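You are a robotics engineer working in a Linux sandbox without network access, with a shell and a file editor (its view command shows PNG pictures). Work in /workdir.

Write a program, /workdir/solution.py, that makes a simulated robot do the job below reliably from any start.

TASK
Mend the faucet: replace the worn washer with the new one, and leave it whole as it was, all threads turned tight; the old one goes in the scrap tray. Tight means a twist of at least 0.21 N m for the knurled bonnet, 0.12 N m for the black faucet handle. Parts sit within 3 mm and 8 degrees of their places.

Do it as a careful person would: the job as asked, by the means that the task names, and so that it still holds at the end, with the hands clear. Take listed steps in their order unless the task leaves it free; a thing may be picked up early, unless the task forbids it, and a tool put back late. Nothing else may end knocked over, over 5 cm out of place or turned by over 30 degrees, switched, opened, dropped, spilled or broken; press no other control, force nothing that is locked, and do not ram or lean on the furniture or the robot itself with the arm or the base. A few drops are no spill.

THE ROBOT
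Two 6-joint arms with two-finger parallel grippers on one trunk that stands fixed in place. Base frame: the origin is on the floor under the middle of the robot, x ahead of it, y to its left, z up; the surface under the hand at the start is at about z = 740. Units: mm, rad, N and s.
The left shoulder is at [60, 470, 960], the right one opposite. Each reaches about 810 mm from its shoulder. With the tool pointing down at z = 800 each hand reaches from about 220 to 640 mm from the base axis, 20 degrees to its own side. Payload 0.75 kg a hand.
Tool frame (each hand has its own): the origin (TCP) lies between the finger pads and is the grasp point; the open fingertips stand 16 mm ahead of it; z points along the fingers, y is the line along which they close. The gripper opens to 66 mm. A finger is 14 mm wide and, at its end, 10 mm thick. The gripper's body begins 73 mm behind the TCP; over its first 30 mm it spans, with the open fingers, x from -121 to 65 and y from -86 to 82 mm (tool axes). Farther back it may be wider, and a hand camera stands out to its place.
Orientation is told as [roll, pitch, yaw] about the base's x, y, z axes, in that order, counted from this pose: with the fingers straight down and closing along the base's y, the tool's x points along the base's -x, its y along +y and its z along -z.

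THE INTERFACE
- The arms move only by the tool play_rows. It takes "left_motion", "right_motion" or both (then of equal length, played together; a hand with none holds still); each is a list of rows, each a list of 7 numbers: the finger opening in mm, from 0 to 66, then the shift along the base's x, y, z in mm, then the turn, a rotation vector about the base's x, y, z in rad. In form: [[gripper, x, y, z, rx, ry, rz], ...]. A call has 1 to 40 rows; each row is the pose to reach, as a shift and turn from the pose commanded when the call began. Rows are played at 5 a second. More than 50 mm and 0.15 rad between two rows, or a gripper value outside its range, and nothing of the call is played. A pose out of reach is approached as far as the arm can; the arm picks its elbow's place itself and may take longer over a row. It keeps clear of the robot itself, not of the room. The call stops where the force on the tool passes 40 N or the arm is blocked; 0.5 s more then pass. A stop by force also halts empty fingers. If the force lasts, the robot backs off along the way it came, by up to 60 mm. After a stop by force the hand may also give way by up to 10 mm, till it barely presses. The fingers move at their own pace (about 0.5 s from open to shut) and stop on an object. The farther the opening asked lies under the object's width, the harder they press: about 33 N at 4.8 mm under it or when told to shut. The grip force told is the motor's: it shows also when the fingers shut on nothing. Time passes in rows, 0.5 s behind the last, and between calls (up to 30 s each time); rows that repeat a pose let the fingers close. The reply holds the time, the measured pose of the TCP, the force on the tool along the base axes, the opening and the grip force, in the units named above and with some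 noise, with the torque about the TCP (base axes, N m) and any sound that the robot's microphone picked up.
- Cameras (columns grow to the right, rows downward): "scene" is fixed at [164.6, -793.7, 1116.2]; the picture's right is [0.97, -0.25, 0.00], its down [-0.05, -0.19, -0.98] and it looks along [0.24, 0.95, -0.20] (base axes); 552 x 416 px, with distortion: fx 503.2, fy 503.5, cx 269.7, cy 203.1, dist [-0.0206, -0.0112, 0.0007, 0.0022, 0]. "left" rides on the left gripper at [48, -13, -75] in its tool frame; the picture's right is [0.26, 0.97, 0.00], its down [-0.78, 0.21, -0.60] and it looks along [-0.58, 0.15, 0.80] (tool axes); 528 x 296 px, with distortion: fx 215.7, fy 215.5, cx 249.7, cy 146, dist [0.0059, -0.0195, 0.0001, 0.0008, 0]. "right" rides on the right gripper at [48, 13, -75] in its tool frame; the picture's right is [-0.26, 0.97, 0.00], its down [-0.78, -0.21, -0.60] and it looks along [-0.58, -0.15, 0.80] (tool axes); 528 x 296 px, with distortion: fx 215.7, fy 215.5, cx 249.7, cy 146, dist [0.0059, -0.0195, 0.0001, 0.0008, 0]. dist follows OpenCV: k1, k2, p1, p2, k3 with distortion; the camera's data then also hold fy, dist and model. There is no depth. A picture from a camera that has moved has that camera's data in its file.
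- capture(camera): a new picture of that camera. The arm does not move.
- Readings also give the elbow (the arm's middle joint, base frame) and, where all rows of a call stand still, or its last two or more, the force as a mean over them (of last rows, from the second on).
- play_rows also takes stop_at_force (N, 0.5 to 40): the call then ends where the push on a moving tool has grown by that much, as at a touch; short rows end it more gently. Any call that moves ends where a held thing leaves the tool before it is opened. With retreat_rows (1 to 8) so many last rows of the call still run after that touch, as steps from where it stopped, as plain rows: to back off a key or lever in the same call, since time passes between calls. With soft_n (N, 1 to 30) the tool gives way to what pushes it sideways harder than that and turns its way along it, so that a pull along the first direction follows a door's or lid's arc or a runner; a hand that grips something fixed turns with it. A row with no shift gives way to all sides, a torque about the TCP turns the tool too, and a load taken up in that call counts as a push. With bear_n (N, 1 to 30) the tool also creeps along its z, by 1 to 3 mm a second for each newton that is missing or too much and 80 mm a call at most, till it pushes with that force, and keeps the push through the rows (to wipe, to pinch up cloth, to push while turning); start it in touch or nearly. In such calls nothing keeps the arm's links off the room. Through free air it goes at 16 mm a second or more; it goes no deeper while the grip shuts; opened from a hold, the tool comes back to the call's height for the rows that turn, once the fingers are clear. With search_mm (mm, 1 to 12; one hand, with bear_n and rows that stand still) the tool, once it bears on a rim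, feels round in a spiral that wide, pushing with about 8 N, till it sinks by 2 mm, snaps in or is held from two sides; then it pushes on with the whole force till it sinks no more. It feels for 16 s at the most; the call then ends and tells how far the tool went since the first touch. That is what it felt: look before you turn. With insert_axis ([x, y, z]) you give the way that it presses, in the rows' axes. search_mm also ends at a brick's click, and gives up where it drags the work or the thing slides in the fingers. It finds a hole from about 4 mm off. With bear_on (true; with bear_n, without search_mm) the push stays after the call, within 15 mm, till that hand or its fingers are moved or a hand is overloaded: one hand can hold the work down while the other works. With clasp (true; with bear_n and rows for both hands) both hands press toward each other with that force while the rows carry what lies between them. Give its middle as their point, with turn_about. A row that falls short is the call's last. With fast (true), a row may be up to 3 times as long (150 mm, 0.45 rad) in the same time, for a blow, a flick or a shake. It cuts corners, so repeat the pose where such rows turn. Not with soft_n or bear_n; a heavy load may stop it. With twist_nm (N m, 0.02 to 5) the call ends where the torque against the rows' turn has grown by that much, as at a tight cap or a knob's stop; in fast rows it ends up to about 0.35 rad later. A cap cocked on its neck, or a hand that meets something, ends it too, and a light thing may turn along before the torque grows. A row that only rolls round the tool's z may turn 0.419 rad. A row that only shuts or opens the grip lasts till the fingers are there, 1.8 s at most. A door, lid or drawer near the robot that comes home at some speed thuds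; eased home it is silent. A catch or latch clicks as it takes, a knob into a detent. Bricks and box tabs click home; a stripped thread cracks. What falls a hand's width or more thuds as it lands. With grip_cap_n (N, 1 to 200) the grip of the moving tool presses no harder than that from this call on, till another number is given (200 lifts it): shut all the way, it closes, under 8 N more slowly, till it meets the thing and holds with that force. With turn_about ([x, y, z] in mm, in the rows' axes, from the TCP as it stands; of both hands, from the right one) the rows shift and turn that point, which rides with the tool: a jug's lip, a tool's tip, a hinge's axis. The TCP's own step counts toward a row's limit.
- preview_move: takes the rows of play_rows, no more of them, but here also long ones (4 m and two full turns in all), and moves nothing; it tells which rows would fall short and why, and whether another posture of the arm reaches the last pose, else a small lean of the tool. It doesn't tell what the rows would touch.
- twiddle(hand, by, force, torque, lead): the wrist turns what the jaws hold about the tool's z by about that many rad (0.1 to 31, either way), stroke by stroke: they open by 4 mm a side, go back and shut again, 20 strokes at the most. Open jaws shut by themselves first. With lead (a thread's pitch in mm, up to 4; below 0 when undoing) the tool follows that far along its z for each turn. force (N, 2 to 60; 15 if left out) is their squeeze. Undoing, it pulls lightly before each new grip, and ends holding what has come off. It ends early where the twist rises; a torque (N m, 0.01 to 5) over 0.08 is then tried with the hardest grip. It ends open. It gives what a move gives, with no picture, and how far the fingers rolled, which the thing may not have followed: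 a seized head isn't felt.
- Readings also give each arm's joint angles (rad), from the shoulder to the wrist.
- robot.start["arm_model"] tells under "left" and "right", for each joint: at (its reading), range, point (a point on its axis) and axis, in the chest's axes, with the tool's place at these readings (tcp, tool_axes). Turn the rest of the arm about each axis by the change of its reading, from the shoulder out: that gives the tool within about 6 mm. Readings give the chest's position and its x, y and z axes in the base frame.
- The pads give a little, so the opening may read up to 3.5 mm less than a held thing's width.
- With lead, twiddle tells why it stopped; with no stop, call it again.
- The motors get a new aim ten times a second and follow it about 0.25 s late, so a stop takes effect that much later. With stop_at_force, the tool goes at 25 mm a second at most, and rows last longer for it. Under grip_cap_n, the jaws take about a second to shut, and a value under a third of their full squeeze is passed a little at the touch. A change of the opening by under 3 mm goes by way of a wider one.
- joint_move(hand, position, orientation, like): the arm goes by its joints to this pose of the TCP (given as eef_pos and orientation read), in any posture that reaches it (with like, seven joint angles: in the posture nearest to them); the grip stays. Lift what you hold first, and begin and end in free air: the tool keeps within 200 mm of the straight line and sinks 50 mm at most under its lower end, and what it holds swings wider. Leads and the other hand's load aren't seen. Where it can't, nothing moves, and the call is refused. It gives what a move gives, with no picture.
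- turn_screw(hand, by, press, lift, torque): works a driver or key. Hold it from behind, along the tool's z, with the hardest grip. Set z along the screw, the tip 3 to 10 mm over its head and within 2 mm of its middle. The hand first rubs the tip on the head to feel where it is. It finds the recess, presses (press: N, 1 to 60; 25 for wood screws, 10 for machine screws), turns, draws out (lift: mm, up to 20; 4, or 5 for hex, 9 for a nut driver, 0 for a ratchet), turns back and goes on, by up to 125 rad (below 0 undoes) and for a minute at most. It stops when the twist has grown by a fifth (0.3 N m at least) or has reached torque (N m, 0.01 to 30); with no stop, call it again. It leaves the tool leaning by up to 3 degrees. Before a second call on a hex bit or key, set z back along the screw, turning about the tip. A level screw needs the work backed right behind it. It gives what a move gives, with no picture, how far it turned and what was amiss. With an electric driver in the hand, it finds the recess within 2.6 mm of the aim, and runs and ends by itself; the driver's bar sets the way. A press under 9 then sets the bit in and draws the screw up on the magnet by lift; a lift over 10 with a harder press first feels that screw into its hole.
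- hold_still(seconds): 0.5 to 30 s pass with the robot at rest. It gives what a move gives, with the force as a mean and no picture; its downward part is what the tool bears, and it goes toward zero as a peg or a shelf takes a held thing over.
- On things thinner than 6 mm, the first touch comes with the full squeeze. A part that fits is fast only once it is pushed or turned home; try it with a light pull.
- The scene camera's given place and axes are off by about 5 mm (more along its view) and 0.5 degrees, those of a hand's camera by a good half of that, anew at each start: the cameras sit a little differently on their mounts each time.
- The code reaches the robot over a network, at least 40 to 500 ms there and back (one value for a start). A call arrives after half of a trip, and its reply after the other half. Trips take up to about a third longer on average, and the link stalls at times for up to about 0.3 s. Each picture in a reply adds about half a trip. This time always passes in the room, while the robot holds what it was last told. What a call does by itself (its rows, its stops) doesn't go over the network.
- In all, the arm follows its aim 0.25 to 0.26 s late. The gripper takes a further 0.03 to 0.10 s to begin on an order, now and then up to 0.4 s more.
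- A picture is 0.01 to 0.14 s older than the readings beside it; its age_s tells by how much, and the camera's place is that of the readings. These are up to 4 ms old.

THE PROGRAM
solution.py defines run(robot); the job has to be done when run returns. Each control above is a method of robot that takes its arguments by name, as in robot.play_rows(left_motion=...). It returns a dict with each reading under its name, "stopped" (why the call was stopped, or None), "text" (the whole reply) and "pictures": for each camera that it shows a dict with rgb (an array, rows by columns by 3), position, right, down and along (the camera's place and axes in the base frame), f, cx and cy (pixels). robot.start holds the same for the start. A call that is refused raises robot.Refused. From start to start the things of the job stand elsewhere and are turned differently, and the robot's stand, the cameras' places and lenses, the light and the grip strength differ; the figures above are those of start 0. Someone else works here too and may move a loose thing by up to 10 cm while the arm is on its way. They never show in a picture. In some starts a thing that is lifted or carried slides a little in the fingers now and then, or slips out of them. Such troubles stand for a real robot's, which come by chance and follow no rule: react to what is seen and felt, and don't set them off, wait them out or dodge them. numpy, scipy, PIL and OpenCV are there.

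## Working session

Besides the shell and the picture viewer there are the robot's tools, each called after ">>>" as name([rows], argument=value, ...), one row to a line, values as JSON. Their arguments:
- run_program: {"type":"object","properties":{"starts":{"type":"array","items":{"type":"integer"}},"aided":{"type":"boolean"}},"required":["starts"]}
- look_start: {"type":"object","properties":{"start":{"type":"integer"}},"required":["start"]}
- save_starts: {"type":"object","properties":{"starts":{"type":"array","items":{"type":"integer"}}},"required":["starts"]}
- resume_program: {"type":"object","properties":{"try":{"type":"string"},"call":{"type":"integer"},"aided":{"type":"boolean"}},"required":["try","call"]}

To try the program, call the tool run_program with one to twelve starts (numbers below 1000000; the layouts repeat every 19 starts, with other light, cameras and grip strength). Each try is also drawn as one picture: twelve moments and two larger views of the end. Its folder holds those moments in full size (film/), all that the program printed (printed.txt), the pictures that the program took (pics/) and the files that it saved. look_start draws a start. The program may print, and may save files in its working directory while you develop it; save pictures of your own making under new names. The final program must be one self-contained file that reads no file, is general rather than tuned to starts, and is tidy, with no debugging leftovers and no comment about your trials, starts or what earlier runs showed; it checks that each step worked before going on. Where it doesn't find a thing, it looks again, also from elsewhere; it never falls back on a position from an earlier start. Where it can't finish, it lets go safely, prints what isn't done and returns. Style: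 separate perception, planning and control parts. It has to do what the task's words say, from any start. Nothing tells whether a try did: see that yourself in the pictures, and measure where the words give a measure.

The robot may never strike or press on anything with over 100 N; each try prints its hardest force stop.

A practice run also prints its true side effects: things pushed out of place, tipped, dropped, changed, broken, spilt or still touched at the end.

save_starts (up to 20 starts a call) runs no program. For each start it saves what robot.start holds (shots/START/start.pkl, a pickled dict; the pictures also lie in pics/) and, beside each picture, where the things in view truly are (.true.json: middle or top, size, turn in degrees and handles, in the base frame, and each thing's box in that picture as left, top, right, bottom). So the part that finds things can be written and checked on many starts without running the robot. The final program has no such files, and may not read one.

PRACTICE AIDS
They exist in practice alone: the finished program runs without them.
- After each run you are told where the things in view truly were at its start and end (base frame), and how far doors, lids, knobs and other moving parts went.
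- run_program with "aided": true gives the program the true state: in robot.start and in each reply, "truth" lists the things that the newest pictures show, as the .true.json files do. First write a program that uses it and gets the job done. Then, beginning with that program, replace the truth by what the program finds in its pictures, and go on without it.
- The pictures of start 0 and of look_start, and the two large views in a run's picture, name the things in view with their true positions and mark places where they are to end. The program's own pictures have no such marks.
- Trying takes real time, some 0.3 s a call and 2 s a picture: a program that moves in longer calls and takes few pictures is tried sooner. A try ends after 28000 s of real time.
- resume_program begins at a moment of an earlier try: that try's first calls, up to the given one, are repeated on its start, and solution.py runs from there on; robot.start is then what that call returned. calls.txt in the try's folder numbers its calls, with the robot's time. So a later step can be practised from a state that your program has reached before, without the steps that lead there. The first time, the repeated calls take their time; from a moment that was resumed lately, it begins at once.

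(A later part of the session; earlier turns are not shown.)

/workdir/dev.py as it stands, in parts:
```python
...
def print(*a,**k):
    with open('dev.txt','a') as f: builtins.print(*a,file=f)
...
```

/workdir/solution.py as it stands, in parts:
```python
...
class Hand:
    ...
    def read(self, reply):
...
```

```bash
cd /workdir && cat src/60_planning.py src/80_job.py
```

```text
# =====================================================================================
# Planning
# =====================================================================================

PICK_SLACK, STEM_SLACK = 24.0, 14.0  # how much wider than a part the fingers open on the table, and on the faucet


def gripper_boxes(opening):
    """Boxes round the gripper in the tool's frame, as pairs of a low and a high corner."""
    half = opening / 2
    finger = np.array([[(-7, half, -20), (8, half + 10, 16)], [(-13, half, -50), (30, half + 20, -20)],
                       [(-15, half, -73), (38, half + 50, -50)]])
    body = [[(-40, -86, -105), (40, 86, -73)],  # the fingers' rail
            [(30, -32, -102), (66, 32, -66)],  # the camera
            [(-125, -28, -142), (-30, 28, -75)],  # the bracket
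            [(-45, -45, -150), (45, 45, -105)], [(-50, -50, -260), (50, 50, -150)]]  # the wrist
    return np.concatenate([finger, np.sort(finger * [1, -1, 1], axis=1), body])


class Room:
    """What stands in the hands' way: the table, the faucet, the loose things, the leaflet, and the robot's beam."""

    def __init__(self, faucet):
        self.faucet, self.things = faucet, {}

    def bodies(self, without=()):
        return [self.faucet] + [body for kind, body in self.things.items() if kind not in without]

    def on_stem(self, height):
        """The place on the stem's axis at this height over the table."""
        return self.faucet.pose.out(height * Z)

    def hides(self, eye, place, without=()):
        return any(solid.hides(body.pose.into(eye), body.pose.into([place]))[0]
                   for body in self.bodies(without) for solid in body.solids)

    def gauge(self, opening, load=None, without=(), low=False):
        """A function that tells how near gripper and load come to anything; if low, they may touch the table."""
        points = np.concatenate([body.surface for body in self.bodies(without)])
        boxes = gripper_boxes(opening)
        if load:
            boxes = np.concatenate([boxes, [[load.surface.min(0), load.surface.max(0)]]])
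        corners = np.array([(x, y, z) for pair in boxes for x in pair[:, 0] for y in pair[:, 1] for z in pair[:, 2]])
        above_fingers = corners[:, 2] < -60
        middles, halves = boxes.mean(1)[:, None], np.diff(boxes, axis=1) / 2

        def clearance(pose):
            places = pose.out(corners)
            ahead, aside, up = self.faucet.pose.into(places).T
            trunk = np.maximum(places[:, 0] - TRUNK_FRONT, places[:, 2] - TRUNK_TOP)
            leaflet = np.maximum(LEAFLET_NEAREST + 0.33 * up - 0.12 * np.abs(aside) - ahead, up - LEAFLET_HEIGHT)
            gap = min(trunk.min(), leaflet.min(), (up[above_fingers] if low else up).min())
            if gap < 0:
                return gap
            beyond = np.maximum(np.abs(pose.into(points) - middles) - halves, 0)
            return min(gap, np.sqrt((beyond ** 2).sum(-1).min()))

        return clearance


def swing(start, goal, pace=0.05):
    """The joint angles, row by row, of a move that turns all joints evenly."""
    count = int(np.abs((goal - start) * [1, 1, 1, 0.6, 0.6, 0.45]).max() / pace) + 1
    return [start + (goal - start) * (k + 1) / count for k in range(count)]


def route(arm, start, goal, clearance, margin):
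    """A path of joint angles from start to goal that keeps margin from everything, as far as its ends do."""
    ends = [arm.true_pose(start), arm.true_pose(goal)]
    gaps = [min(margin, clearance(end)) - 1.5 for end in ends]

    def clear(a, b):
        return all(clearance(pose) >= min(gap + 0.2 * length(pose.p - end.p) for gap, end in zip(gaps, ends)) or
                   clearance(pose) >= margin for pose in map(arm.true_pose, swing(a, b, 0.015)))

    def stopovers(end, seed):
        shifts = [up * Z + back * way for up in (0, 40, 90, 160, 240) for back in (0, 60, 130)
                  for way in (arm.inward(end.p), unit(end.R[:, 0] * [1, 1, 0]))]
        found = (arm.angles_for(end.shifted(shift), seed) for shift in np.unique(np.round(shifts), axis=0))
        return [angles for angles in found if angles is not None and clear(seed, angles)]

    if clear(start, goal):
        return swing(start, goal)
    firsts, seconds = stopovers(ends[0], start), stopovers(ends[1], goal)
    ways = [(start, first, second, goal) for first in firsts for second in seconds]
    for way in sorted(ways, key=lambda way: np.abs(np.diff(way, axis=0)[:, :3]).sum()):
        if clear(way[1], way[2]):
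            return swing(way[0], way[1]) + swing(way[1], way[2]) + swing(way[2], way[3])
    if margin > 8:
        return route(arm, start, goal, clearance, 0.7 * margin)
    raise Trouble("there is no free way for the hand")


def viewpoint(arm, target, distance, yaw, lean=0.0, roll=0.0, raised=0.15):
    """The tool's pose at which its camera has target at this distance, raised so far above the picture's middle."""
    axes = tool_pose((0, 0, 0), yaw, lean).R @ turn(roll * X)
    sight = arm.mount.out(distance * unit(np.array([0, -raised, 1])))
    return Pose(target - axes @ sight, axes)


def views(arm, room, kind, target, distance, clearance, leans=(0, -0.2, 0.2, 0.4, 0.6, 0.8)):
    """Poses, the best first and each from another side, from which a hand's camera sees a thing at target."""
    sides = []
    for factor, lean, side in product((1, 1.3, 1.7), leans, (0, 0.6, -0.6, 1.2, -1.2)):
        pose = viewpoint(arm, target, factor * distance, arm.bearing(target) + side, lean, raised=0.3)
        if side not in sides and arm.angles_for(pose) is not None and clearance(pose) > 25:
            if not room.hides((pose @ arm.mount).p, target + 25 * Z, without=[kind]):
                sides.append(side)
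                yield pose


YAWS = np.array([0, 1, -1, 2, -2, 3, -3, 4, -4, 5, -5, 6, -6]) * 0.4  # turns of the tool from the arm's bearing
LEANS = np.arange(-5, 8) * 0.1  # those at which the tool can grip something on the table
AWKWARD = 0.6  # the cost of a grasp beyond which a part is better brought to another place first
FALLEN = 0.5  # a part that is tilted by more does not stand on its foot
ON_ITS_SIDE = (np.pi / 2, 1.8, 1.9, 2.0)  # tilts from which a part that is let go comes to lie


def grasp_pose(part, body, yaw, lean):
    """Where the tool grips a part on the table, with the fingertips no lower than the part."""
    tool = tool_pose(body.pose.p, yaw, lean)
    deepest = (body.pose.p[2] - body.bottom - 6 * abs(np.sin(lean))) / np.cos(lean) - FINGERTIP
    return tool.shifted(min(part.foot - part.grip, deepest) * tool.R[:, 2])


def hover_pose(part, grasp):
    """The pose behind a grasp from which the part is in plain sight, with the fingers clear over it."""
    return grasp.shifted(-max(40, part.height - part.grip + FINGERTIP + 20) * grasp.R[:, 2])


def holding_pose(load, place, yaw, tilt=0.0):
    """The tool's pose at which its load has its origin at place, and is upright but for this tilt."""
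    axes = tool_pose(place, yaw).R
    axis = axes @ load.pose.R[:, 2]
    axes = turn(unit(np.cross(axis, Z)) * (np.arccos(np.clip(axis[2], -1, 1)) - tilt)) @ axes
    return Pose(place - axes @ load.pose.p, axes)


def setting_pose(load, place, yaw, tilt):
    """The tool's pose at which its load touches the table at place."""
    pose = holding_pose(load, place, yaw, tilt)
    points = pose.out(load.surface)
    return pose.shifted(place - np.r_[points[:, :2].mean(0), points[:, 2].min()])


def setting_tilts(part):
    """The tilts at which a part may be let go, the best first: one that cannot be stood up is laid on its side."""
    return (0, part.steady / 2, part.steady) + ON_ITS_SIDE


def is_deep(load):
    """Whether the fingers hold a part by more than its upper edge."""
    return load.pose.p[2] < FINGERTIP + 2


def cheapest(arm, options, clearance, least=6.0):
    """Of (cost, poses, choice) options that the arm can take, the (cost, choice) that is best; nearness costs too."""
    best = (np.inf, None)
    for cost, poses, choice in sorted(options, key=score_of):
        if cost >= best[0]:
            break
        if all(arm.stretch(pose) < -4 and clearance(pose) > least for pose in poses):
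            cost += 0.02 * max(0, 22 - min(map(clearance, poses)))
            if cost < best[0] and all(arm.angles_for(pose) is not None for pose in poses):
                best = (cost, choice)
    return best


def plan_grasp(arm, room, part, body):
    """The cost of the best grasp of a part, and its yaw and lean: the fingers point to its foot as nearly as can be."""
    bearing, axis, options = arm.bearing(body.pose.p), body.pose.R[:, 2], []
    sides = YAWS if abs(axis[2]) > 0.5 else wrap(heading(axis) - bearing + np.r_[YAWS[:3], YAWS[:3] + np.pi])
    for side, lean in product(sides, LEANS):
        grasp = grasp_pose(part, body, bearing + side, lean)
        askew = np.arccos(np.clip(-axis @ grasp.R[:, 2], -1, 1)) - max(0, body.pose.tilt - LEANS[-1])
        options.append((askew + 0.05 * abs(side), (grasp, hover_pose(part, grasp)), (bearing + side, lean)))
    return cheapest(arm, options, room.gauge(part.width + PICK_SLACK, without=[part], low=True))


def plan_setting(arm, room, part, load, place, tilts):
    """The yaw with which the tool best sets its load down at a place, and which of these tilts the load then has."""
    options = []
    for side, tilt in product(YAWS, tilts):
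        choice = (arm.bearing(place) + side, tilt)
        pose = setting_pose(load, place, *choice)
        poses = (pose.shifted(-12 * Z), pose.shifted(50 * Z), hover_pose(part, pose))
        if tilt in ON_ITS_SIDE:  # it has to lie so that it can be gripped for standing it up
            lying = pose @ load.pose
            grasp = tool_pose(lying.p + 3 * Z, heading(-lying.R[:, 2]), LEANS[-1])
            poses += (grasp, hover_pose(part, grasp))
        options.append((10 * tilt + 0.05 * abs(side), poses, choice))
    return cheapest(arm, options, room.gauge(part.width + PICK_SLACK, without=[part], low=True))[1]


def gate_pose(arm, room, pose, load):
    """The pose over this one at which fingers and load clear the stem's top, and amply so if the arm reaches."""
    lowest = pose.out(load.surface)[:, 2].min() if load else pose.p[2] - FINGERTIP
    gaps = (18, 14, 10, 8) if load else (5,)
    gates = [pose.shifted((room.on_stem(STEM_TOP + gap)[2] - lowest) * Z) for gap in gaps]
    gate = next((gate for gate in gates if arm.stretch(gate) < -10), gates[-1])
    return arm.within_reach(gate, room.on_stem(STEM_TOP))


def beside(arm, gate):
    """The pose from which a gate is entered, and to which it is left: a little higher, and nearer to the shoulder."""
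    return gate.shifted(55 * arm.inward(gate.p) + 14 * Z)


def plan_insertion(arm, room, part, load):
    """The yaw with which the tool best slips its load over the stem."""
    options = []
    for side in YAWS:
        yaw = arm.bearing(room.faucet.pose.p) + side
        pose = holding_pose(load, room.on_stem(STEM_TOP + part.foot), yaw)
        gate = gate_pose(arm, room, pose, load)
        options.append((0.05 * abs(side) + 0.01 * max(0, arm.stretch(pose) + 28), (gate, beside(arm, gate)), yaw))
    return cheapest(arm, options, room.gauge(part.width + STEM_SLACK))[1]


def plan_drop(arm, room, load):
    """The tool's pose at which its load is low in the tray, as near to the tray's middle as can be."""
    tray, options = room.things[TRAY].pose, []
    leans = (0, 0.2, -0.2, 0.4, -0.4, 0.6, 0.8)
    for x, y, height, side, lean in product((0, 14, -14, 28, -28), (0, 16, -16), (14, 26), YAWS, leans):
        place = tray.out((x, y, height + 8 * abs(lean)))
        pose = tool_pose(place, arm.bearing(place) + side, lean)
        pose = pose.shifted(-pose.R @ load.pose.p)
        cost = 0.015 * np.hypot(x, y) + 0.03 * height + 0.5 * abs(lean) + 0.05 * abs(side)
        options.append((cost, (pose, pose.shifted(50 * Z)), pose))
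    return cheapest(arm, options, room.gauge(WORN_WASHER.width + STEM_SLACK, low=True))[1]


def parking_places(arm, taker, room, part, load=None):
    """Places, well apart, where an arm can set a part down for the taker; first the roomiest at which it stands."""
    faucet = room.faucet.pose
    places = faucet.out([(x, y, 0) for x in range(-175, 1, 10) for y in range(-250, 251, 10)])
    gaps = np.full(len(places), 90.0)
    for kind, body in [(None, room.faucet), *room.things.items()]:
        gap = np.linalg.norm(places[:, None, :2] - body.surface[::3, :2], axis=2).min(1)
        gaps = np.minimum(gaps, gap + (15 if kind in (TRAY, BONNET) else 0))
    reach, takers_reach = (np.linalg.norm((places - each.shoulder)[:, :2], axis=1) for each in (arm, taker))
    for_handing_over = (np.abs(places[:, 1]) < 90) | (reach > 550)
    costs = 0.1 * np.linalg.norm(places - faucet.p, axis=1) + 0.5 * np.maximum(takers_reach - 550, 0) - gaps
    costs += 40 * for_handing_over if arm is taker else np.maximum(reach - 550, 0)
    fit = (gaps > 50) & (reach < 590) & (takers_reach < 660) & (places[:, 0] > TRUNK_FRONT + 80)
    load = load or Body(part.solids, Pose((part.grip - part.foot) * Z, TOOL_DOWN), held=True)
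    tried, offered = [], []
    for place in places[fit][np.argsort(costs[fit])]:
        if all(length(place - other) > 18 for other in tried):
            tried.append(place)
    for tilt, place in product(setting_tilts(part), tried):
        if all(length(place - other) > 40 for other in offered) and plan_setting(arm, room, part, load, place, [tilt]):
            if plan_grasp(taker, room, part, Body(part.solids, Pose(place + part.foot * Z)))[0] < AWKWARD:
                offered.append(place)
                yield place


# =====================================================================================
# The job
# =====================================================================================
# Each step goes on from what is already done, so that it can be tried again after a trouble.

ATTEMPTS = 6


def remove(bench, part):
    """Take a part off the faucet, and stand it on the table."""
    if part in bench.mounted:
        bench.use(bench.main)
        place = bench.free_place(part, bench.main)
        bench.take_off(part)
        bench.set_down(bench.main, place)
    bench.lay_aside(bench.main)


def scrap(bench, washer):
    """Get the worn washer into the tray, from the stem or from wherever it has fallen."""
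    if washer in bench.mounted:
        bench.find(TRAY)
        bench.take_off(washer)
    elif not bench.active.load:
        if bench.is_scrapped():
            return
        bench.fetch(washer)
    bench.drop_in_tray()
    if not bench.is_scrapped():
        raise Trouble(f"the {washer.name} is not seen in the tray")


def install(bench, part):
    """Put a part on the faucet and, if it has a thread, turn it tight; take it off again if it does not sit right."""
    if part in bench.mounted:
        bench.reach_to_stem(part)
    else:
        bench.fetch(part)
        bench.put_on()
    tight = not part.thread or bench.tighten(part)
    bench.leave_stem()
    if not (tight and bench.is_seated(part)):
        if bench.is_on_stem(part):
            bench.take_off(part)
        else:
            del bench.mounted[part]
        raise Trouble(f"the {part.name} does not sit right")


STEPS = [
    ("finding the faucet", Bench.find_faucet),
    ("finding the scrap tray", Bench.find, TRAY),
    ("finding the new washer", Bench.find, NEW_WASHER),
    ("taking the handle off", remove, HANDLE),
    ("taking the bonnet off", remove, BONNET),
    ("putting the worn washer in the tray", scrap, WORN_WASHER),
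    ("putting the new washer in", install, NEW_WASHER),
    ("screwing the bonnet on tight", install, BONNET),
    ("screwing the handle on tight", install, HANDLE),
]


def persist(bench, step, *things):
    """Try a step till it has worked; whether it has."""
    troubles = (Trouble, bench.robot.Refused, np.linalg.LinAlgError)
    for _ in range(ATTEMPTS):
        try:
            step(bench, *things)
            return True
        except troubles as trouble:
            print(f"Trouble: {trouble}.")
            with suppress(*troubles):
                bench.back_off()
    return False


def run(robot):
    bench, steps = Bench(robot), list(STEPS)
    while steps and persist(bench, *steps[0][1:]):
        steps.pop(0)
    persist(bench, Bench.finish)
    print("Not done: " + "; ".join(step[0] for step in steps) + "." if steps else "The faucet is mended.")
```

```bash
cd /workdir && sed -n 1,260p src/70_skills.py
```

```text
# =====================================================================================
# Skills
# =====================================================================================

# Views for calibrating a hand: the side from which it looks, its lean and roll, and the least distance.
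CALIBRATION_VIEWS = [(0, -0.2, 0, 330), (0, 0, 0, 220), (-0.9, 0.6, 0.2, 170), (-1.6, 0, 0, 200), (-2.3, -0.2, 0, 200),
                     (0, 0.8, -0.3, 170), (0, 0, 0.4, 200), (0.9, 0.3, 0, 180), (1.6, 0, 0, 200), (0, 0.1, 0, 160)]
# Places in the faucet's frame over which the table is searched.
SURVEY_PLACES = [(-60, -130, 0), (-60, 130, 0), (-140, 0, 0), (40, 170, 0), (40, -170, 0), (-170, 180, 0),
                 (-170, -180, 0), (-50, 280, 0), (-50, -260, 0)]
THREAD_TURN = 6 * np.pi  # how far the threads turn, from taking hold to tight
LEAST_TURN = 0.7 * THREAD_TURN  # a thread that is tight sooner than this has jammed
WOUND = 2.75  # a stroke turns the last joint from this far on one side to as far on the other


class Bench:
    """The two hands at the faucet, and what they can do there."""

    def __init__(self, robot):
        self.robot = robot
        self.hands = [Hand(robot, side) for side in ("left", "right")]
        self.room = self.main = self.active = None
        self.calibrated = []
        self.mounted = {}  # the parts that are on the stem, and how far each is screwed down
        self.doubtful_places = []  # where setting a part down has not worked

    # ---- Getting about ----

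    def other(self, hand):
        return self.hands[hand is self.hands[0]]

    def travel(self, hand, pose, margin=20.0, without=()):
        goal = hand.arm.angles_for(pose)
        if goal is None:
            raise Trouble(f"the {hand.side} hand does not reach {pose.p.round()}")
        hand.follow(route(hand.arm, hand.angles, goal, self.room.gauge(hand.opening, hand.load, without), margin))

    def park(self, hand):
        self.travel(hand, tool_pose(hand.arm.shoulder * [1, 0.8, 1] + (190, 0, 120)), 30)

    def use(self, hand):
        """Make this the hand that works, with the other one out of its way."""
        if hand is not self.active:
            self.park(self.other(hand))
            self.active = hand
        if hand not in self.calibrated:
            self.calibrate(hand)

    def shots(self, hand, kind, target, distance, count, **options):
        """Shots of a place, each from another side."""
        clearance = self.room.gauge(hand.opening, hand.load)
        for pose in islice(views(hand.arm, self.room, kind, target, distance, clearance, **options), count):
            self.use(hand)
            self.travel(hand, pose, 25)
            yield hand.look(self.room.bodies(without=[kind]))

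    def back_off(self):
        """Get the active hand clear after a trouble, and see where a part that it has lost has gone."""
        hand = self.active
        if hand is None:
            return
        lost = hand.part if hand.has_lost_load else None
        if lost or not hand.load:
            hand.let_go(max(hand.grip, (lost.width if lost else hand.opening) + STEM_SLACK))
        ahead, aside, up = self.room.faucet.pose.into(hand.pose.p)
        if lost:
            self.room.things[lost] = Body(lost.solids, upright(self.room.faucet.pose.out((ahead, aside, lost.foot))))
        if hand is self.main and np.hypot(ahead, aside) < 35:
            self.leave_stem()
            if lost and self.is_on_stem(lost):
                self.note_mounted(lost)
        elif up < 70:
            hand.glide(hand.pose.shifted((70 - up) * Z), free=False)

    def finish(self):
        """Let go of anything that is held, by feel if no place is seen to be free, and take the hand away."""
        hand = self.active
        if hand is None:
            return
        with suppress(Trouble):
            self.lay_aside(hand)
        if hand.load and not hand.has_lost_load:
            for place in self.likely_places(hand.part, hand)[:1]:
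                self.set_down(hand, place, by_feel=True)
        self.park(hand)

    # ---- Getting to know the place ----

    def find_faucet(self):
        """Find the faucet, and make the hand that reaches over it the main one."""
        scenes = (Shot(self.robot.capture(camera="scene")["pictures"]["scene"], []) for _ in range(2))
        faucet = next(filter(None, map(spot_faucet, chain(scenes, (hand.look([]) for hand in self.hands)))), None)
        if faucet is None:
            raise Trouble("the faucet is not to be seen")
        self.room, self.calibrated, self.mounted = Room(faucet), [], {}
        self.main = min(self.hands, key=lambda hand: length(hand.arm.shoulder - faucet.pose.p))
        self.use(self.main)

        def stretch(hand):
            return hand.arm.stretch(tool_pose(self.room.on_stem(STEM_TOP + HANDLE.grip), 0))

        if stretch(self.main) > -3:
            self.use(self.other(self.main))
            self.main = min(self.hands, key=stretch)
        self.room.faucet = Body(STAND, self.room.faucet.pose)
        for part in (WORN_WASHER, BONNET, HANDLE):
            self.note_mounted(part, THREAD_TURN)

    def calibrate(self, hand):
        """Learn the errors of a hand's readings, and the faucet's pose, from views of the faucet."""
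        arm, room = hand.arm, self.room
        spread = (12, 12, 2, 0, 0, 0.02) if self.calibrated else (20, 20, 5, 0, 0, 0.1)
        faucet = Body(room.faucet.solids, room.faucet.pose, spread)
        arm.errors, fit = np.zeros(12), Fit([arm, faucet])
        if not self.calibrated:
            room.faucet = faucet
        hand.set_grip(WIDE_OPEN)
        for side, lean, roll, least in CALIBRATION_VIEWS:
            margin, target = 30 if len(fit.shots) < 4 else 18, faucet.pose.out((20, 0, 100))
            clearance = room.gauge(WIDE_OPEN)
            poses = (viewpoint(arm, target, distance, arm.bearing(target) + side, lean + more, roll)
                     for more in (0, 0.3, 0.6) for distance in range(least, 380, 15))
            pose = next((pose for pose in poses if clearance(pose) > margin and arm.angles_for(pose) is not None), None)
            if pose:
                self.travel(hand, pose, margin)
                shot = hand.look([faucet, *room.things.values()])
                if not fit.shots:
                    hand.set_grip(18)
                    narrow = hand.look([])
                    hand.set_grip(WIDE_OPEN)
                    place_camera(shot, narrow)
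                    fit.add(narrow, narrow.fingers)
                fit.add(shot, shot.fingers)
                fit.add(shot, faucet, brightness)
        fit.refine(fit.shots, (3, 2, 2))
        if len(fit.shots) < 4 or fit.support(faucet) < 0.5:
            raise Trouble(f"the {hand.side} hand's pictures do not fit the faucet")
        if self.calibrated:
            self.reconcile(arm, faucet.pose.p)
        self.calibrated.append(hand)

    def reconcile(self, arm, seen):
        """Find the first joints' offsets, which neither hand sees alone: both must have the faucet at one place."""
        first, known = self.calibrated[0].arm, self.room.faucet.pose.p
        rates = np.c_[np.cross(first.axes[0], known - first.points[0]), np.cross(seen - arm.points[0], arm.axes[0])]
        offsets = np.linalg.solve(rates[:2], (seen - known)[:2])
        first.errors[0] += offsets[0]
        arm.errors[0] += offsets[1]
        for body in self.room.bodies():
            body.move(first.swivel(offsets[0]))

    def note_mounted(self, part, turned=0.1):
        """Count a part as on the stem; one with a thread may have taken hold there."""
        self.mounted[part] = turned if part.thread else 0.0
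        self.room.things[part] = Body(part.solids, self.room.faucet.pose @ part.seated)

    def note(self, shots, kind, middle, radius, axis=Z):
        """Seek a thing in some shots, and keep its place if it is there."""
        if body := spot(shots, kind, self.room.faucet.pose, middle, radius, axis):
            self.room.things[kind] = body
        return body

    def look_closely(self, hand, kind):
        """Seek a thing round its last place; one that has fallen over is looked at from three sides."""
        last, shots, body = self.room.things[kind].pose, [], None
        for shot in self.shots(hand, kind, last.p, 260 if kind is TRAY else 190, 3):
            shots.append(shot)
            body = self.note(shots, kind, last.p, 130, last.R[:, 2])
            if body and max(last.tilt, body.pose.tilt) < FALLEN:
                break
        return body is not None

    def find(self, kind):
        """Find a thing on the table: where it was last seen, or else anywhere round the faucet."""
        faucet, last = self.room.faucet.pose, self.room.things.get(kind)
        hands = [self.active] + [self.other(self.active)] * (not self.active.load)
        if last and self.look_closely(self.active, kind):
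            return
        places = list(faucet.out(SURVEY_PLACES))
        if last:
            places.sort(key=lambda place: length(place - last.pose.p))
        for hand, place in product(hands, places):
            for shot in self.shots(hand, kind, place, 340, 1):
                if self.note([shot], kind, place, 200) and self.look_closely(hand, kind):
                    return
        self.room.things.pop(kind, None)
        raise Trouble(f"the {kind.name} is not to be found")

    def likely_places(self, part, taker):
        """Places where the active hand might set a part down for the taker; those that have failed come last."""
        places = islice(parking_places(self.active.arm, taker.arm, self.room, part, self.active.load), 6)
        return sorted(places, key=lambda place: sum(length(place - other) < 20 for other in self.doubtful_places))

    def free_place(self, part, taker):
        """The first of the likely places that is seen to be bare."""
        for place in self.likely_places(part, taker):
            shots = self.shots(self.active, None, place, 240, 1)
            if any(is_bare(shot, self.room.faucet.pose, place, 35, 0.3 if self.active.load else 0.7) for shot in shots):
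                return place
        raise Trouble(f"there is no free place for the {part.name}")

    # ---- Handling parts on the table ----

    def take(self, hand, part):
        """Count a part that the fingers have shut on as their load."""
        pose = hand.pose.inverse() @ self.room.things.pop(part).pose
        pose = Pose(pose.p * [1, 0, 1], turn(np.arctan2(pose.R[0, 2], pose.R[2, 2]) * Y))
        hand.part, hand.load = part, Body(part.solids, pose, held=True)

    def check_load(self, hand):
        """See how its load sits in a hand now; gives the shot."""
        shot = hand.look(self.room.bodies())
        shot.bodies.remove(hand.load)
        hand.load = spot_held(shot, hand.part, hand.load.pose) or hand.load
        shot.bodies.append(hand.load)
        return shot

    def hover(self, hand, part):
        """Bring a hand over a part on the table, following it if it has moved; gives the grasp."""
        for _ in range(4):
            body = self.room.things[part]
            choice = plan_grasp(hand.arm, self.room, part, body)[1]
            if choice is None:
                raise Trouble(f"the {part.name} is out of the {hand.side} hand's reach")
            self.travel(hand, hover_pose(part, grasp_pose(part, body, *choice)))
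            if body.pose.tilt > FALLEN:  # how it lies is better known from the three sides than from here
                return grasp_pose(part, body, *choice)
            seen = self.note([hand.look(self.room.bodies(without=[part]))], part, body.pose.p, 45)
            if not seen or seen.pose.tilt > FALLEN:
                break
            if length(seen.pose.p - body.pose.p) < 8:
                return grasp_pose(part, seen, *choice)
        raise Trouble(f"the {part.name} is not as it was seen")

    def pick(self, hand, part):
        """Pick a part up from the table; if it slides nearly out of the fingers, set it back."""
        self.use(hand)
        hand.set_grip(part.width + PICK_SLACK)
        grasp = self.hover(hand, part)
        body, table = self.room.things[part], self.room.faucet.pose.p[2]
        hand.glide(grasp.shifted(-8 * grasp.R[:, 2]), 5)
        hand.settle(grasp.shifted(-8 * grasp.R[:, 2]), 1.2)
        hand.sink(grasp.shifted((table - body.bottom) * Z))  # down to whatever the part stands on
        hand.set_grip(0)
        if not hand.grips(part):
            raise Trouble(f"the fingers have missed the {part.name}")
        self.take(hand, part)
        hand.glide(hand.pose.shifted(40 * Z), 8)
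        self.check_load(hand)
        if not is_deep(hand.load):
            self.set_down(hand, np.r_[body.pose.p[:2], table])

    def set_down(self, hand, place, by_feel=False):
        """Set the part in a hand down on the table, as upright as can be."""
        part = hand.part
        self.doubtful_places.append(place)
        choice = plan_setting(hand.arm, self.room, part, hand.load, place, setting_tilts(part))
        if choice is None:
            raise Trouble(f"the {part.name} cannot be set down there")
        self.travel(hand, setting_pose(hand.load, place, *choice).shifted(40 * Z))
```

```bash
cd /workdir && sed -n 261,500p src/70_skills.py
```

```text
        if not (is_bare(self.check_load(hand), self.room.faucet.pose, place, 30, 0) or by_feel):
            raise Trouble(f"the place for the {part.name} is no longer free")
        pose = setting_pose(hand.load, place, *choice)
        hand.settle(pose.shifted((30 if by_feel else 10) * Z), 1.5)
        if hand.sink(pose.shifted(-10 * Z)) > 16 and not by_feel:
            raise Trouble(f"the {part.name} does not get down to the table")
        self.room.things[part] = Body(part.solids, hand.pose @ hand.load.pose)
        self.doubtful_places.pop()
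        hand.let_go(part.width + PICK_SLACK)
        hand.glide(hover_pose(part, hand.pose))

    def lay_aside(self, taker):
        """Set what the active hand holds, if anything, down on the table."""
        if self.active.load:
            self.set_down(self.active, self.free_place(self.active.part, taker))

    def picker(self, part):
        """The main hand, unless the other one reaches a part much better and can bring it nearer."""
        hands = self.main, self.other(self.main)
        costs = [plan_grasp(hand.arm, self.room, part, self.room.things[part])[0] for hand in hands]
        places = parking_places(hands[1].arm, hands[0].arm, self.room, part)
        return hands[bool(costs[0] > max(AWKWARD, costs[1]) and list(islice(places, 1)))]

    def fetch(self, part):
        """Get a part from the table into the main hand, ready for the stem; till then, set it down and grip it anew."""
        main = self.main
        for _ in range(6):
            self.lay_aside(main)
            self.use(main)
            self.find(part)
            self.pick(self.picker(part), part)
            if main.load and main.load.pose.tilt > np.pi - 0.7 and plan_insertion(main.arm, self.room, part, main.load):
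                return
        raise Trouble(f"the {part.name} does not get into the fingers as it should")

    def drop_in_tray(self):
        """Lay the worn washer, which the active hand holds, in the tray."""
        hand = self.active
        for _ in range(4):
            pose = plan_drop(hand.arm, self.room, hand.load)
            if pose is None:
                raise Trouble("the tray is out of reach")
            self.travel(hand, pose.shifted(50 * Z))
            if is_over_tray(self.check_load(hand), self.room.faucet.pose, pose.out(hand.load.pose.p) - 8 * Z):
                hand.glide(pose.shifted(12 * Z))
                hand.sink(pose)
                hand.let_go(WORN_WASHER.width + STEM_SLACK)
                return hand.glide(pose.shifted(50 * Z))
            self.find(TRAY)
        raise Trouble("the tray does not stay where it is seen")

    def is_scrapped(self):
        """Whether the worn washer is seen in the tray."""
        place = self.room.things[TRAY].pose.p
        return any(self.note([shot], TRAY, place, 130) and holds_scrap(shot, self.room.things[TRAY].pose)
                   for shot in self.shots(self.active, TRAY, place, 230, 2))

    # ---- Handling parts on the faucet; all by the main hand ----

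    def enter(self, pose):
        """Bring the hand in over the stem from the side, above a pose."""
        hand = self.main
        gate = gate_pose(hand.arm, self.room, pose, hand.load)
        hand.settle(beside(hand.arm, gate), 2)
        hand.glide(gate)

    def rise(self):
        """Draw the hand up till it is clear of the stem, or its load is seen to slide out of it."""
        hand, start = self.main, self.main.pose
        for _ in range(5):
            if hand.load and not is_deep(hand.load):
                break
            gate = gate_pose(hand.arm, self.room, start, hand.load)
            if hand.pose.p[2] > gate.p[2] - 2:
                break
            hand.glide(gate.shifted(Z), 6, free=gate.p[2] - hand.pose.p[2] < 8)
            if hand.load:
                self.check_load(hand)

    def leave_stem(self):
        """Draw the hand up and away from the stem; an empty one first unwinds its last joint."""
        hand = self.main
        if not hand.load:
            hand.roll(-hand.wound)
        self.rise()
        hand.glide(beside(hand.arm, hand.pose))

    def grip_on_stem(self, part, foot, wound):
        """Wind the open hand's last joint, centre it on the stem, and shut it; whether the part is in it."""
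        hand, place = self.main, self.room.on_stem(foot + part.grip)
        if abs(wound - hand.wound) > 0.2:
            hand.settle(tool_pose(place, hand.yaw), 3)
            hand.roll(wound - hand.wound)
        hand.settle(tool_pose(place, hand.yaw))
        hand.set_grip(0)
        return hand.grips(part)

    def reach_to_stem(self, part):
        """Bring the open fingers to a part on the stem."""
        hand, place = self.main, self.room.on_stem(max(part.seat + part.grip, STEM_TOP + 20))
        self.use(hand)
        hand.set_grip(part.width + STEM_SLACK + 6)
        pose = tool_pose(place, hand.arm.bearing(place))
        self.travel(hand, beside(hand.arm, pose))
        self.enter(pose)

    def is_on_stem(self, part):
        """Feel for a part on the stem."""
        self.reach_to_stem(part)
        felt = self.grip_on_stem(part, part.seat + 1, 0)
        self.main.set_grip(part.width + STEM_SLACK)
        self.leave_stem()
        return felt

    def comes_free(self):
        """Try what the fingers hold with a light pull."""
        hand, before = self.main, self.main.pose
        for pull, least in ((8, 1.0), (14, 4.0)):
            hand.glide(before.shifted(pull * Z), 4, free=False)
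            if hand.pose.p[2] - before.p[2] < least:
                hand.relax()
                return False
        return True

    def stroke(self, part, by, pace, **options):
        """Turn the part that the fingers hold on the stem, and count how far; gives why that was stopped."""
        hand, wound = self.main, self.main.wound
        stopped = hand.roll(by, pace, **options)
        self.mounted[part] += wound - hand.wound
        return stopped

    def lift_off(self, part):
        """Lift the part that the fingers hold off the stem; False if it stays there, or has to be put back."""
        hand = self.main
        if not (self.comes_free() and hand.grips(part)):
            self.note_mounted(part)
            return False
        self.room.things[part] = Body(part.solids, upright(hand.pose.p + (part.foot - part.grip) * Z))
        del self.mounted[part]
        self.take(hand, part)
        self.rise()
        if not is_deep(hand.load):
            self.slip_over(hand.yaw)
            return False
        self.leave_stem()
        return True

    def take_off(self, part):
        """Unscrew a part if it has a thread, and lift it off the stem."""
        hand = self.main
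        self.reach_to_stem(part)
        for attempt in range(10):
            screwed = np.clip(self.mounted[part] / THREAD_TURN, 0, 1)
            risen = (1 - screwed) * part.thread if part.thread else (0, 1.5, -1.5)[attempt % 3]
            if self.grip_on_stem(part, part.seat + risen, -WOUND if screwed else 0) and screwed:
                self.stroke(part, 2 * WOUND, 0.3)
            if self.mounted[part] <= 0 and hand.grips(part) and self.lift_off(part):
                return
            hand.set_grip(part.width + STEM_SLACK)
        raise Trouble(f"the {part.name} does not come off")

    def over_stem(self, yaw, foot, offset=(0, 0, 0)):
        """The pose at which the main hand holds its load on the stem's axis, with the foot at this height."""
        hand = self.main
        pose = holding_pose(hand.load, self.room.on_stem(foot + hand.part.foot) + offset, yaw)
        return hand.arm.within_reach(pose, self.room.on_stem(foot))

    def put_on(self):
        """Bring the part in the main hand to the stem, and slip it over."""
        hand, part = self.main, self.main.part
        yaw = plan_insertion(hand.arm, self.room, part, hand.load)
        if yaw is None:
            raise Trouble(f"the {part.name} does not reach the stem as it is held")
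        self.travel(hand, beside(hand.arm, gate_pose(hand.arm, self.room, self.over_stem(yaw, part.seat), hand.load)))
        self.check_load(hand)
        self.enter(self.over_stem(yaw, part.seat))
        self.slip_over(yaw)

    def slip_over(self, yaw):
        """Feel the part in the main hand down over the stem, to its seat or its thread, and let go of it."""
        hand, part = self.main, self.main.part
        start, rest = STEM_TOP - part.hollow + 4, part.seat + part.thread

        def sink(offset):
            return rest - 3 + hand.sink(self.over_stem(yaw, rest - 3, offset), 5)

        for offset in chain([(0, 0, 0)] * 2, 1.5 * circle(1.5, 1.2), 3 * circle(3, 1.7)):
            hand.glide(self.over_stem(yaw, start, offset), 6, free=False)
            self.check_load(hand)
            hand.settle(self.over_stem(yaw, start, offset), 0.6)
            height = sink(offset)
            for _ in range(3):
                if rest + 4 < height < STEM_TOP - 3:
                    hand.jiggle(self.over_stem(yaw, height - 5, offset))
                    height = sink(offset)
            if height < rest + 4:
                hand.let_go(part.width + STEM_SLACK)
                return self.note_mounted(part)
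        raise Trouble(f"the {part.name} does not go onto the stem")

    def turn_in(self, part, by, pace, twist):
        """One stroke clockwise, bearing down lightly; whether the twist has ended it."""
        hand, stopped = self.main, ""
        if self.grip_on_stem(part, part.seat + part.thread / 2, WOUND):
            hand.glide(hand.pose.shifted(-3 * Z), free=False, ease=False)
            stopped = self.stroke(part, -by, pace, twist_nm=twist)
            if not stopped:
                hand.anchor()
        hand.set_grip(part.width + STEM_SLACK)
        return "torque" in stopped

    def tighten(self, part):
        """Screw a part down till it seats, then slowly on to its torque; False if that fails, or it jams early."""
        shares = chain((1.0, 0.85), repeat(0.75))  # a grip that slips is asked for less, yet for well over tight
        for _ in range(9):
            if self.turn_in(part, 2 * WOUND, 0.14, 0.08) and self.turn_in(part, 1.15, 0.03, next(shares) * part.twist):
                return self.mounted[part] > LEAST_TURN
        return False

    def is_seated(self, part):
        target = self.room.faucet.pose.out((-20, 0, part.seat))
        for shot in self.shots(self.main, part, target, 160, 3, leans=(0.7, 0.5, 0.3)):
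            height = height_over_seat(shot, part, self.room.faucet.pose)
            if height is not None and abs(height) < 2.5:
                return True
        return False
```

>>> run_program(starts=[100,101,102,103,104,105,106,107,108,109,110,111])

```text
start 100: the simulator could not run this start; take another

start 101: the simulator could not run this start; take another

start 102: the simulator could not run this start; take another

start 103: the simulator could not run this start; take another

start 104: the simulator could not run this start; take another

start 105: the simulator could not run this start; take another

start 106: the simulator could not run this start; take another

start 107: the simulator could not run this start; take another

start 108: the simulator could not run this start; take another

start 109: the simulator could not run this start; take another

start 110: the simulator could not run this start; take another

start 111: the simulator could not run this start; take another
```

```bash
cd /workdir && ls runs | tail -15 && df -h . | tail -1 && free -m && du -sh runs && ps aux --sort=-%mem | head -5 | cut -c1-150 && python -c "
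import ast;ast.parse(open('solution.py').read());print('parses')"
```

```text
021_start69
021_start70
021_start72
022_start100
022_start101
022_start102
022_start103
022_start104
022_start105
022_start106
022_start107
022_start108
022_start109
022_start110
022_start111
/dev/vda        252G  5.3G   76G   7% /
               total        used        free      shared  buff/cache   available
Mem:            3987         363        3531          13         322        3623
Swap:              0           0           0
3.6G	runs
USER       PID %CPU %MEM    VSZ   RSS TTY      STAT START   TIME COMMAND
root         1  0.6  0.3  69104 14260 ?        S<Ll 16:19   2:12 /process_api --firecracker-init --addr 0.0.0.0:2024 --max-ws-buffer-size 32768 --bloc
agent     2294  0.0  0.1   5868  4872 ?        Ss   17:51   0:00 bash /dev/fd/3
agent     5268  0.0  0.1   7112  4220 ?        R    22:00   0:00 ps aux --sort=-%mem
parses
```

```bash
cd /workdir && for s in 100 105 111; do ls -la runs/022_start$s; ls runs/022_start$s/* | head -20; done; cat runs/022_start100/printed.txt 2>/dev/null | head; tail -5 runs/022_start100/calls.txt 2>/dev/null
```

```text
total 116
drwxr-xr-x   4 agent agent  4096 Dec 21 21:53 .
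drwxr-xr-x 111 agent agent  4096 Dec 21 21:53 ..
drwxr-xr-x   2 agent agent  4096 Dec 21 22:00 .link
drwxr-xr-x   2 agent agent  4096 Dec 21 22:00 pics
-rw-r--r--   1 agent agent     0 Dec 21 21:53 printed.txt
-rw-r--r--   1 agent agent 98733 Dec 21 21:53 solution.py
runs/022_start100/printed.txt
runs/022_start100/solution.py

runs/022_start100/pics:
000_left.json
000_left.png
000_right.json
000_right.png
000_scene.json
000_scene.png
003_scene.json
003_scene.png
009_right.json
009_right.png
011_right.json
011_right.png
015_right.json
015_right.png
018_right.json
018_right.png
total 120
drwxr-xr-x   4 agent agent  4096 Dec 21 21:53 .
drwxr-xr-x 111 agent agent  4096 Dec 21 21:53 ..
drwxr-xr-x   2 agent agent  4096 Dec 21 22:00 .link
drwxr-xr-x   2 agent agent  4096 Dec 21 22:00 pics
-rw-r--r--   1 agent agent    58 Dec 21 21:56 printed.txt
-rw-r--r--   1 agent agent 98733 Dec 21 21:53 solution.py
runs/022_start105/printed.txt
runs/022_start105/solution.py

runs/022_start105/pics:
000_left.json
000_left.png
000_right.json
000_right.png
000_scene.json
000_scene.png
003_scene.json
003_scene.png
008_right.json
008_right.png
011_right.json
011_right.png
015_right.json
015_right.png
018_right.json
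018_right.png
total 116
drwxr-xr-x   4 agent agent  4096 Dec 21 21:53 .
drwxr-xr-x 111 agent agent  4096 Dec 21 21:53 ..
drwxr-xr-x   2 agent agent  4096 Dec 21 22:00 .link
drwxr-xr-x   2 agent agent  4096 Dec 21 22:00 pics
-rw-r--r--   1 agent agent     0 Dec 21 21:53 printed.txt
-rw-r--r--   1 agent agent 98733 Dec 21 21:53 solution.py
runs/022_start111/printed.txt
runs/022_start111/solution.py

runs/022_start111/pics:
000_left.json
000_left.png
000_right.json
000_right.png
000_scene.json
000_scene.png
003_scene.json
003_scene.png
008_left.json
008_left.png
011_left.json
011_left.png
015_left.json
015_left.png
018_left.json
018_left.png
```

```bash
cd /workdir && for s in 100 101 102 103 104 105 106 107 108 109 110 111; do echo "$s: $(ls runs/022_start$s/pics/*.png | wc -l) pics, last $(ls -t runs/022_start$s/pics | head -1) $(stat -c %y runs/022_start$s/pics/$(ls -t runs/022_start$s/pics | head -1) | cut -c12-19); printed: $(cat runs/022_start$s/printed.txt | head -3)"; done; ls -la --time-style=full-iso runs/022_start100/pics | tail -5; uptime
```

```text
100: 18 pics, last 000_left.json 00:00:00; printed: 
101: 20 pics, last 000_left.json 00:00:00; printed: 
102: 21 pics, last 000_left.json 00:00:00; printed: 
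103: 20 pics, last 000_left.json 00:00:00; printed: 
104: 24 pics, last 000_left.json 00:00:00; printed: 
105: 18 pics, last 000_left.json 00:00:00; printed: Trouble: the right hand's pictures do not fit the faucet.
106: 23 pics, last 000_left.json 00:00:00; printed: 
107: 25 pics, last 000_left.json 00:00:00; printed: 
108: 18 pics, last 000_left.json 00:00:00; printed: 
109: 20 pics, last 000_left.json 00:00:00; printed: 
110: 19 pics, last 000_left.json 00:00:00; printed: 
111: 17 pics, last 000_left.json 00:00:00; printed: 
-rw-r--r-- 1 agent agent 196109 1970-01-01 00:00:00.000000000 +0000 041_right.png
-rw-r--r-- 1 agent agent    273 1970-01-01 00:00:00.000000000 +0000 044_right.json
-rw-r--r-- 1 agent agent 191400 1970-01-01 00:00:00.000000000 +0000 044_right.png
-rw-r--r-- 1 agent agent    275 1970-01-01 00:00:00.000000000 +0000 047_right.json
-rw-r--r-- 1 agent agent 193742 1970-01-01 00:00:00.000000000 +0000 047_right.png
 22:01:08 up  5:41,  0 users,  load average: 2.03, 3.35, 4.54
```

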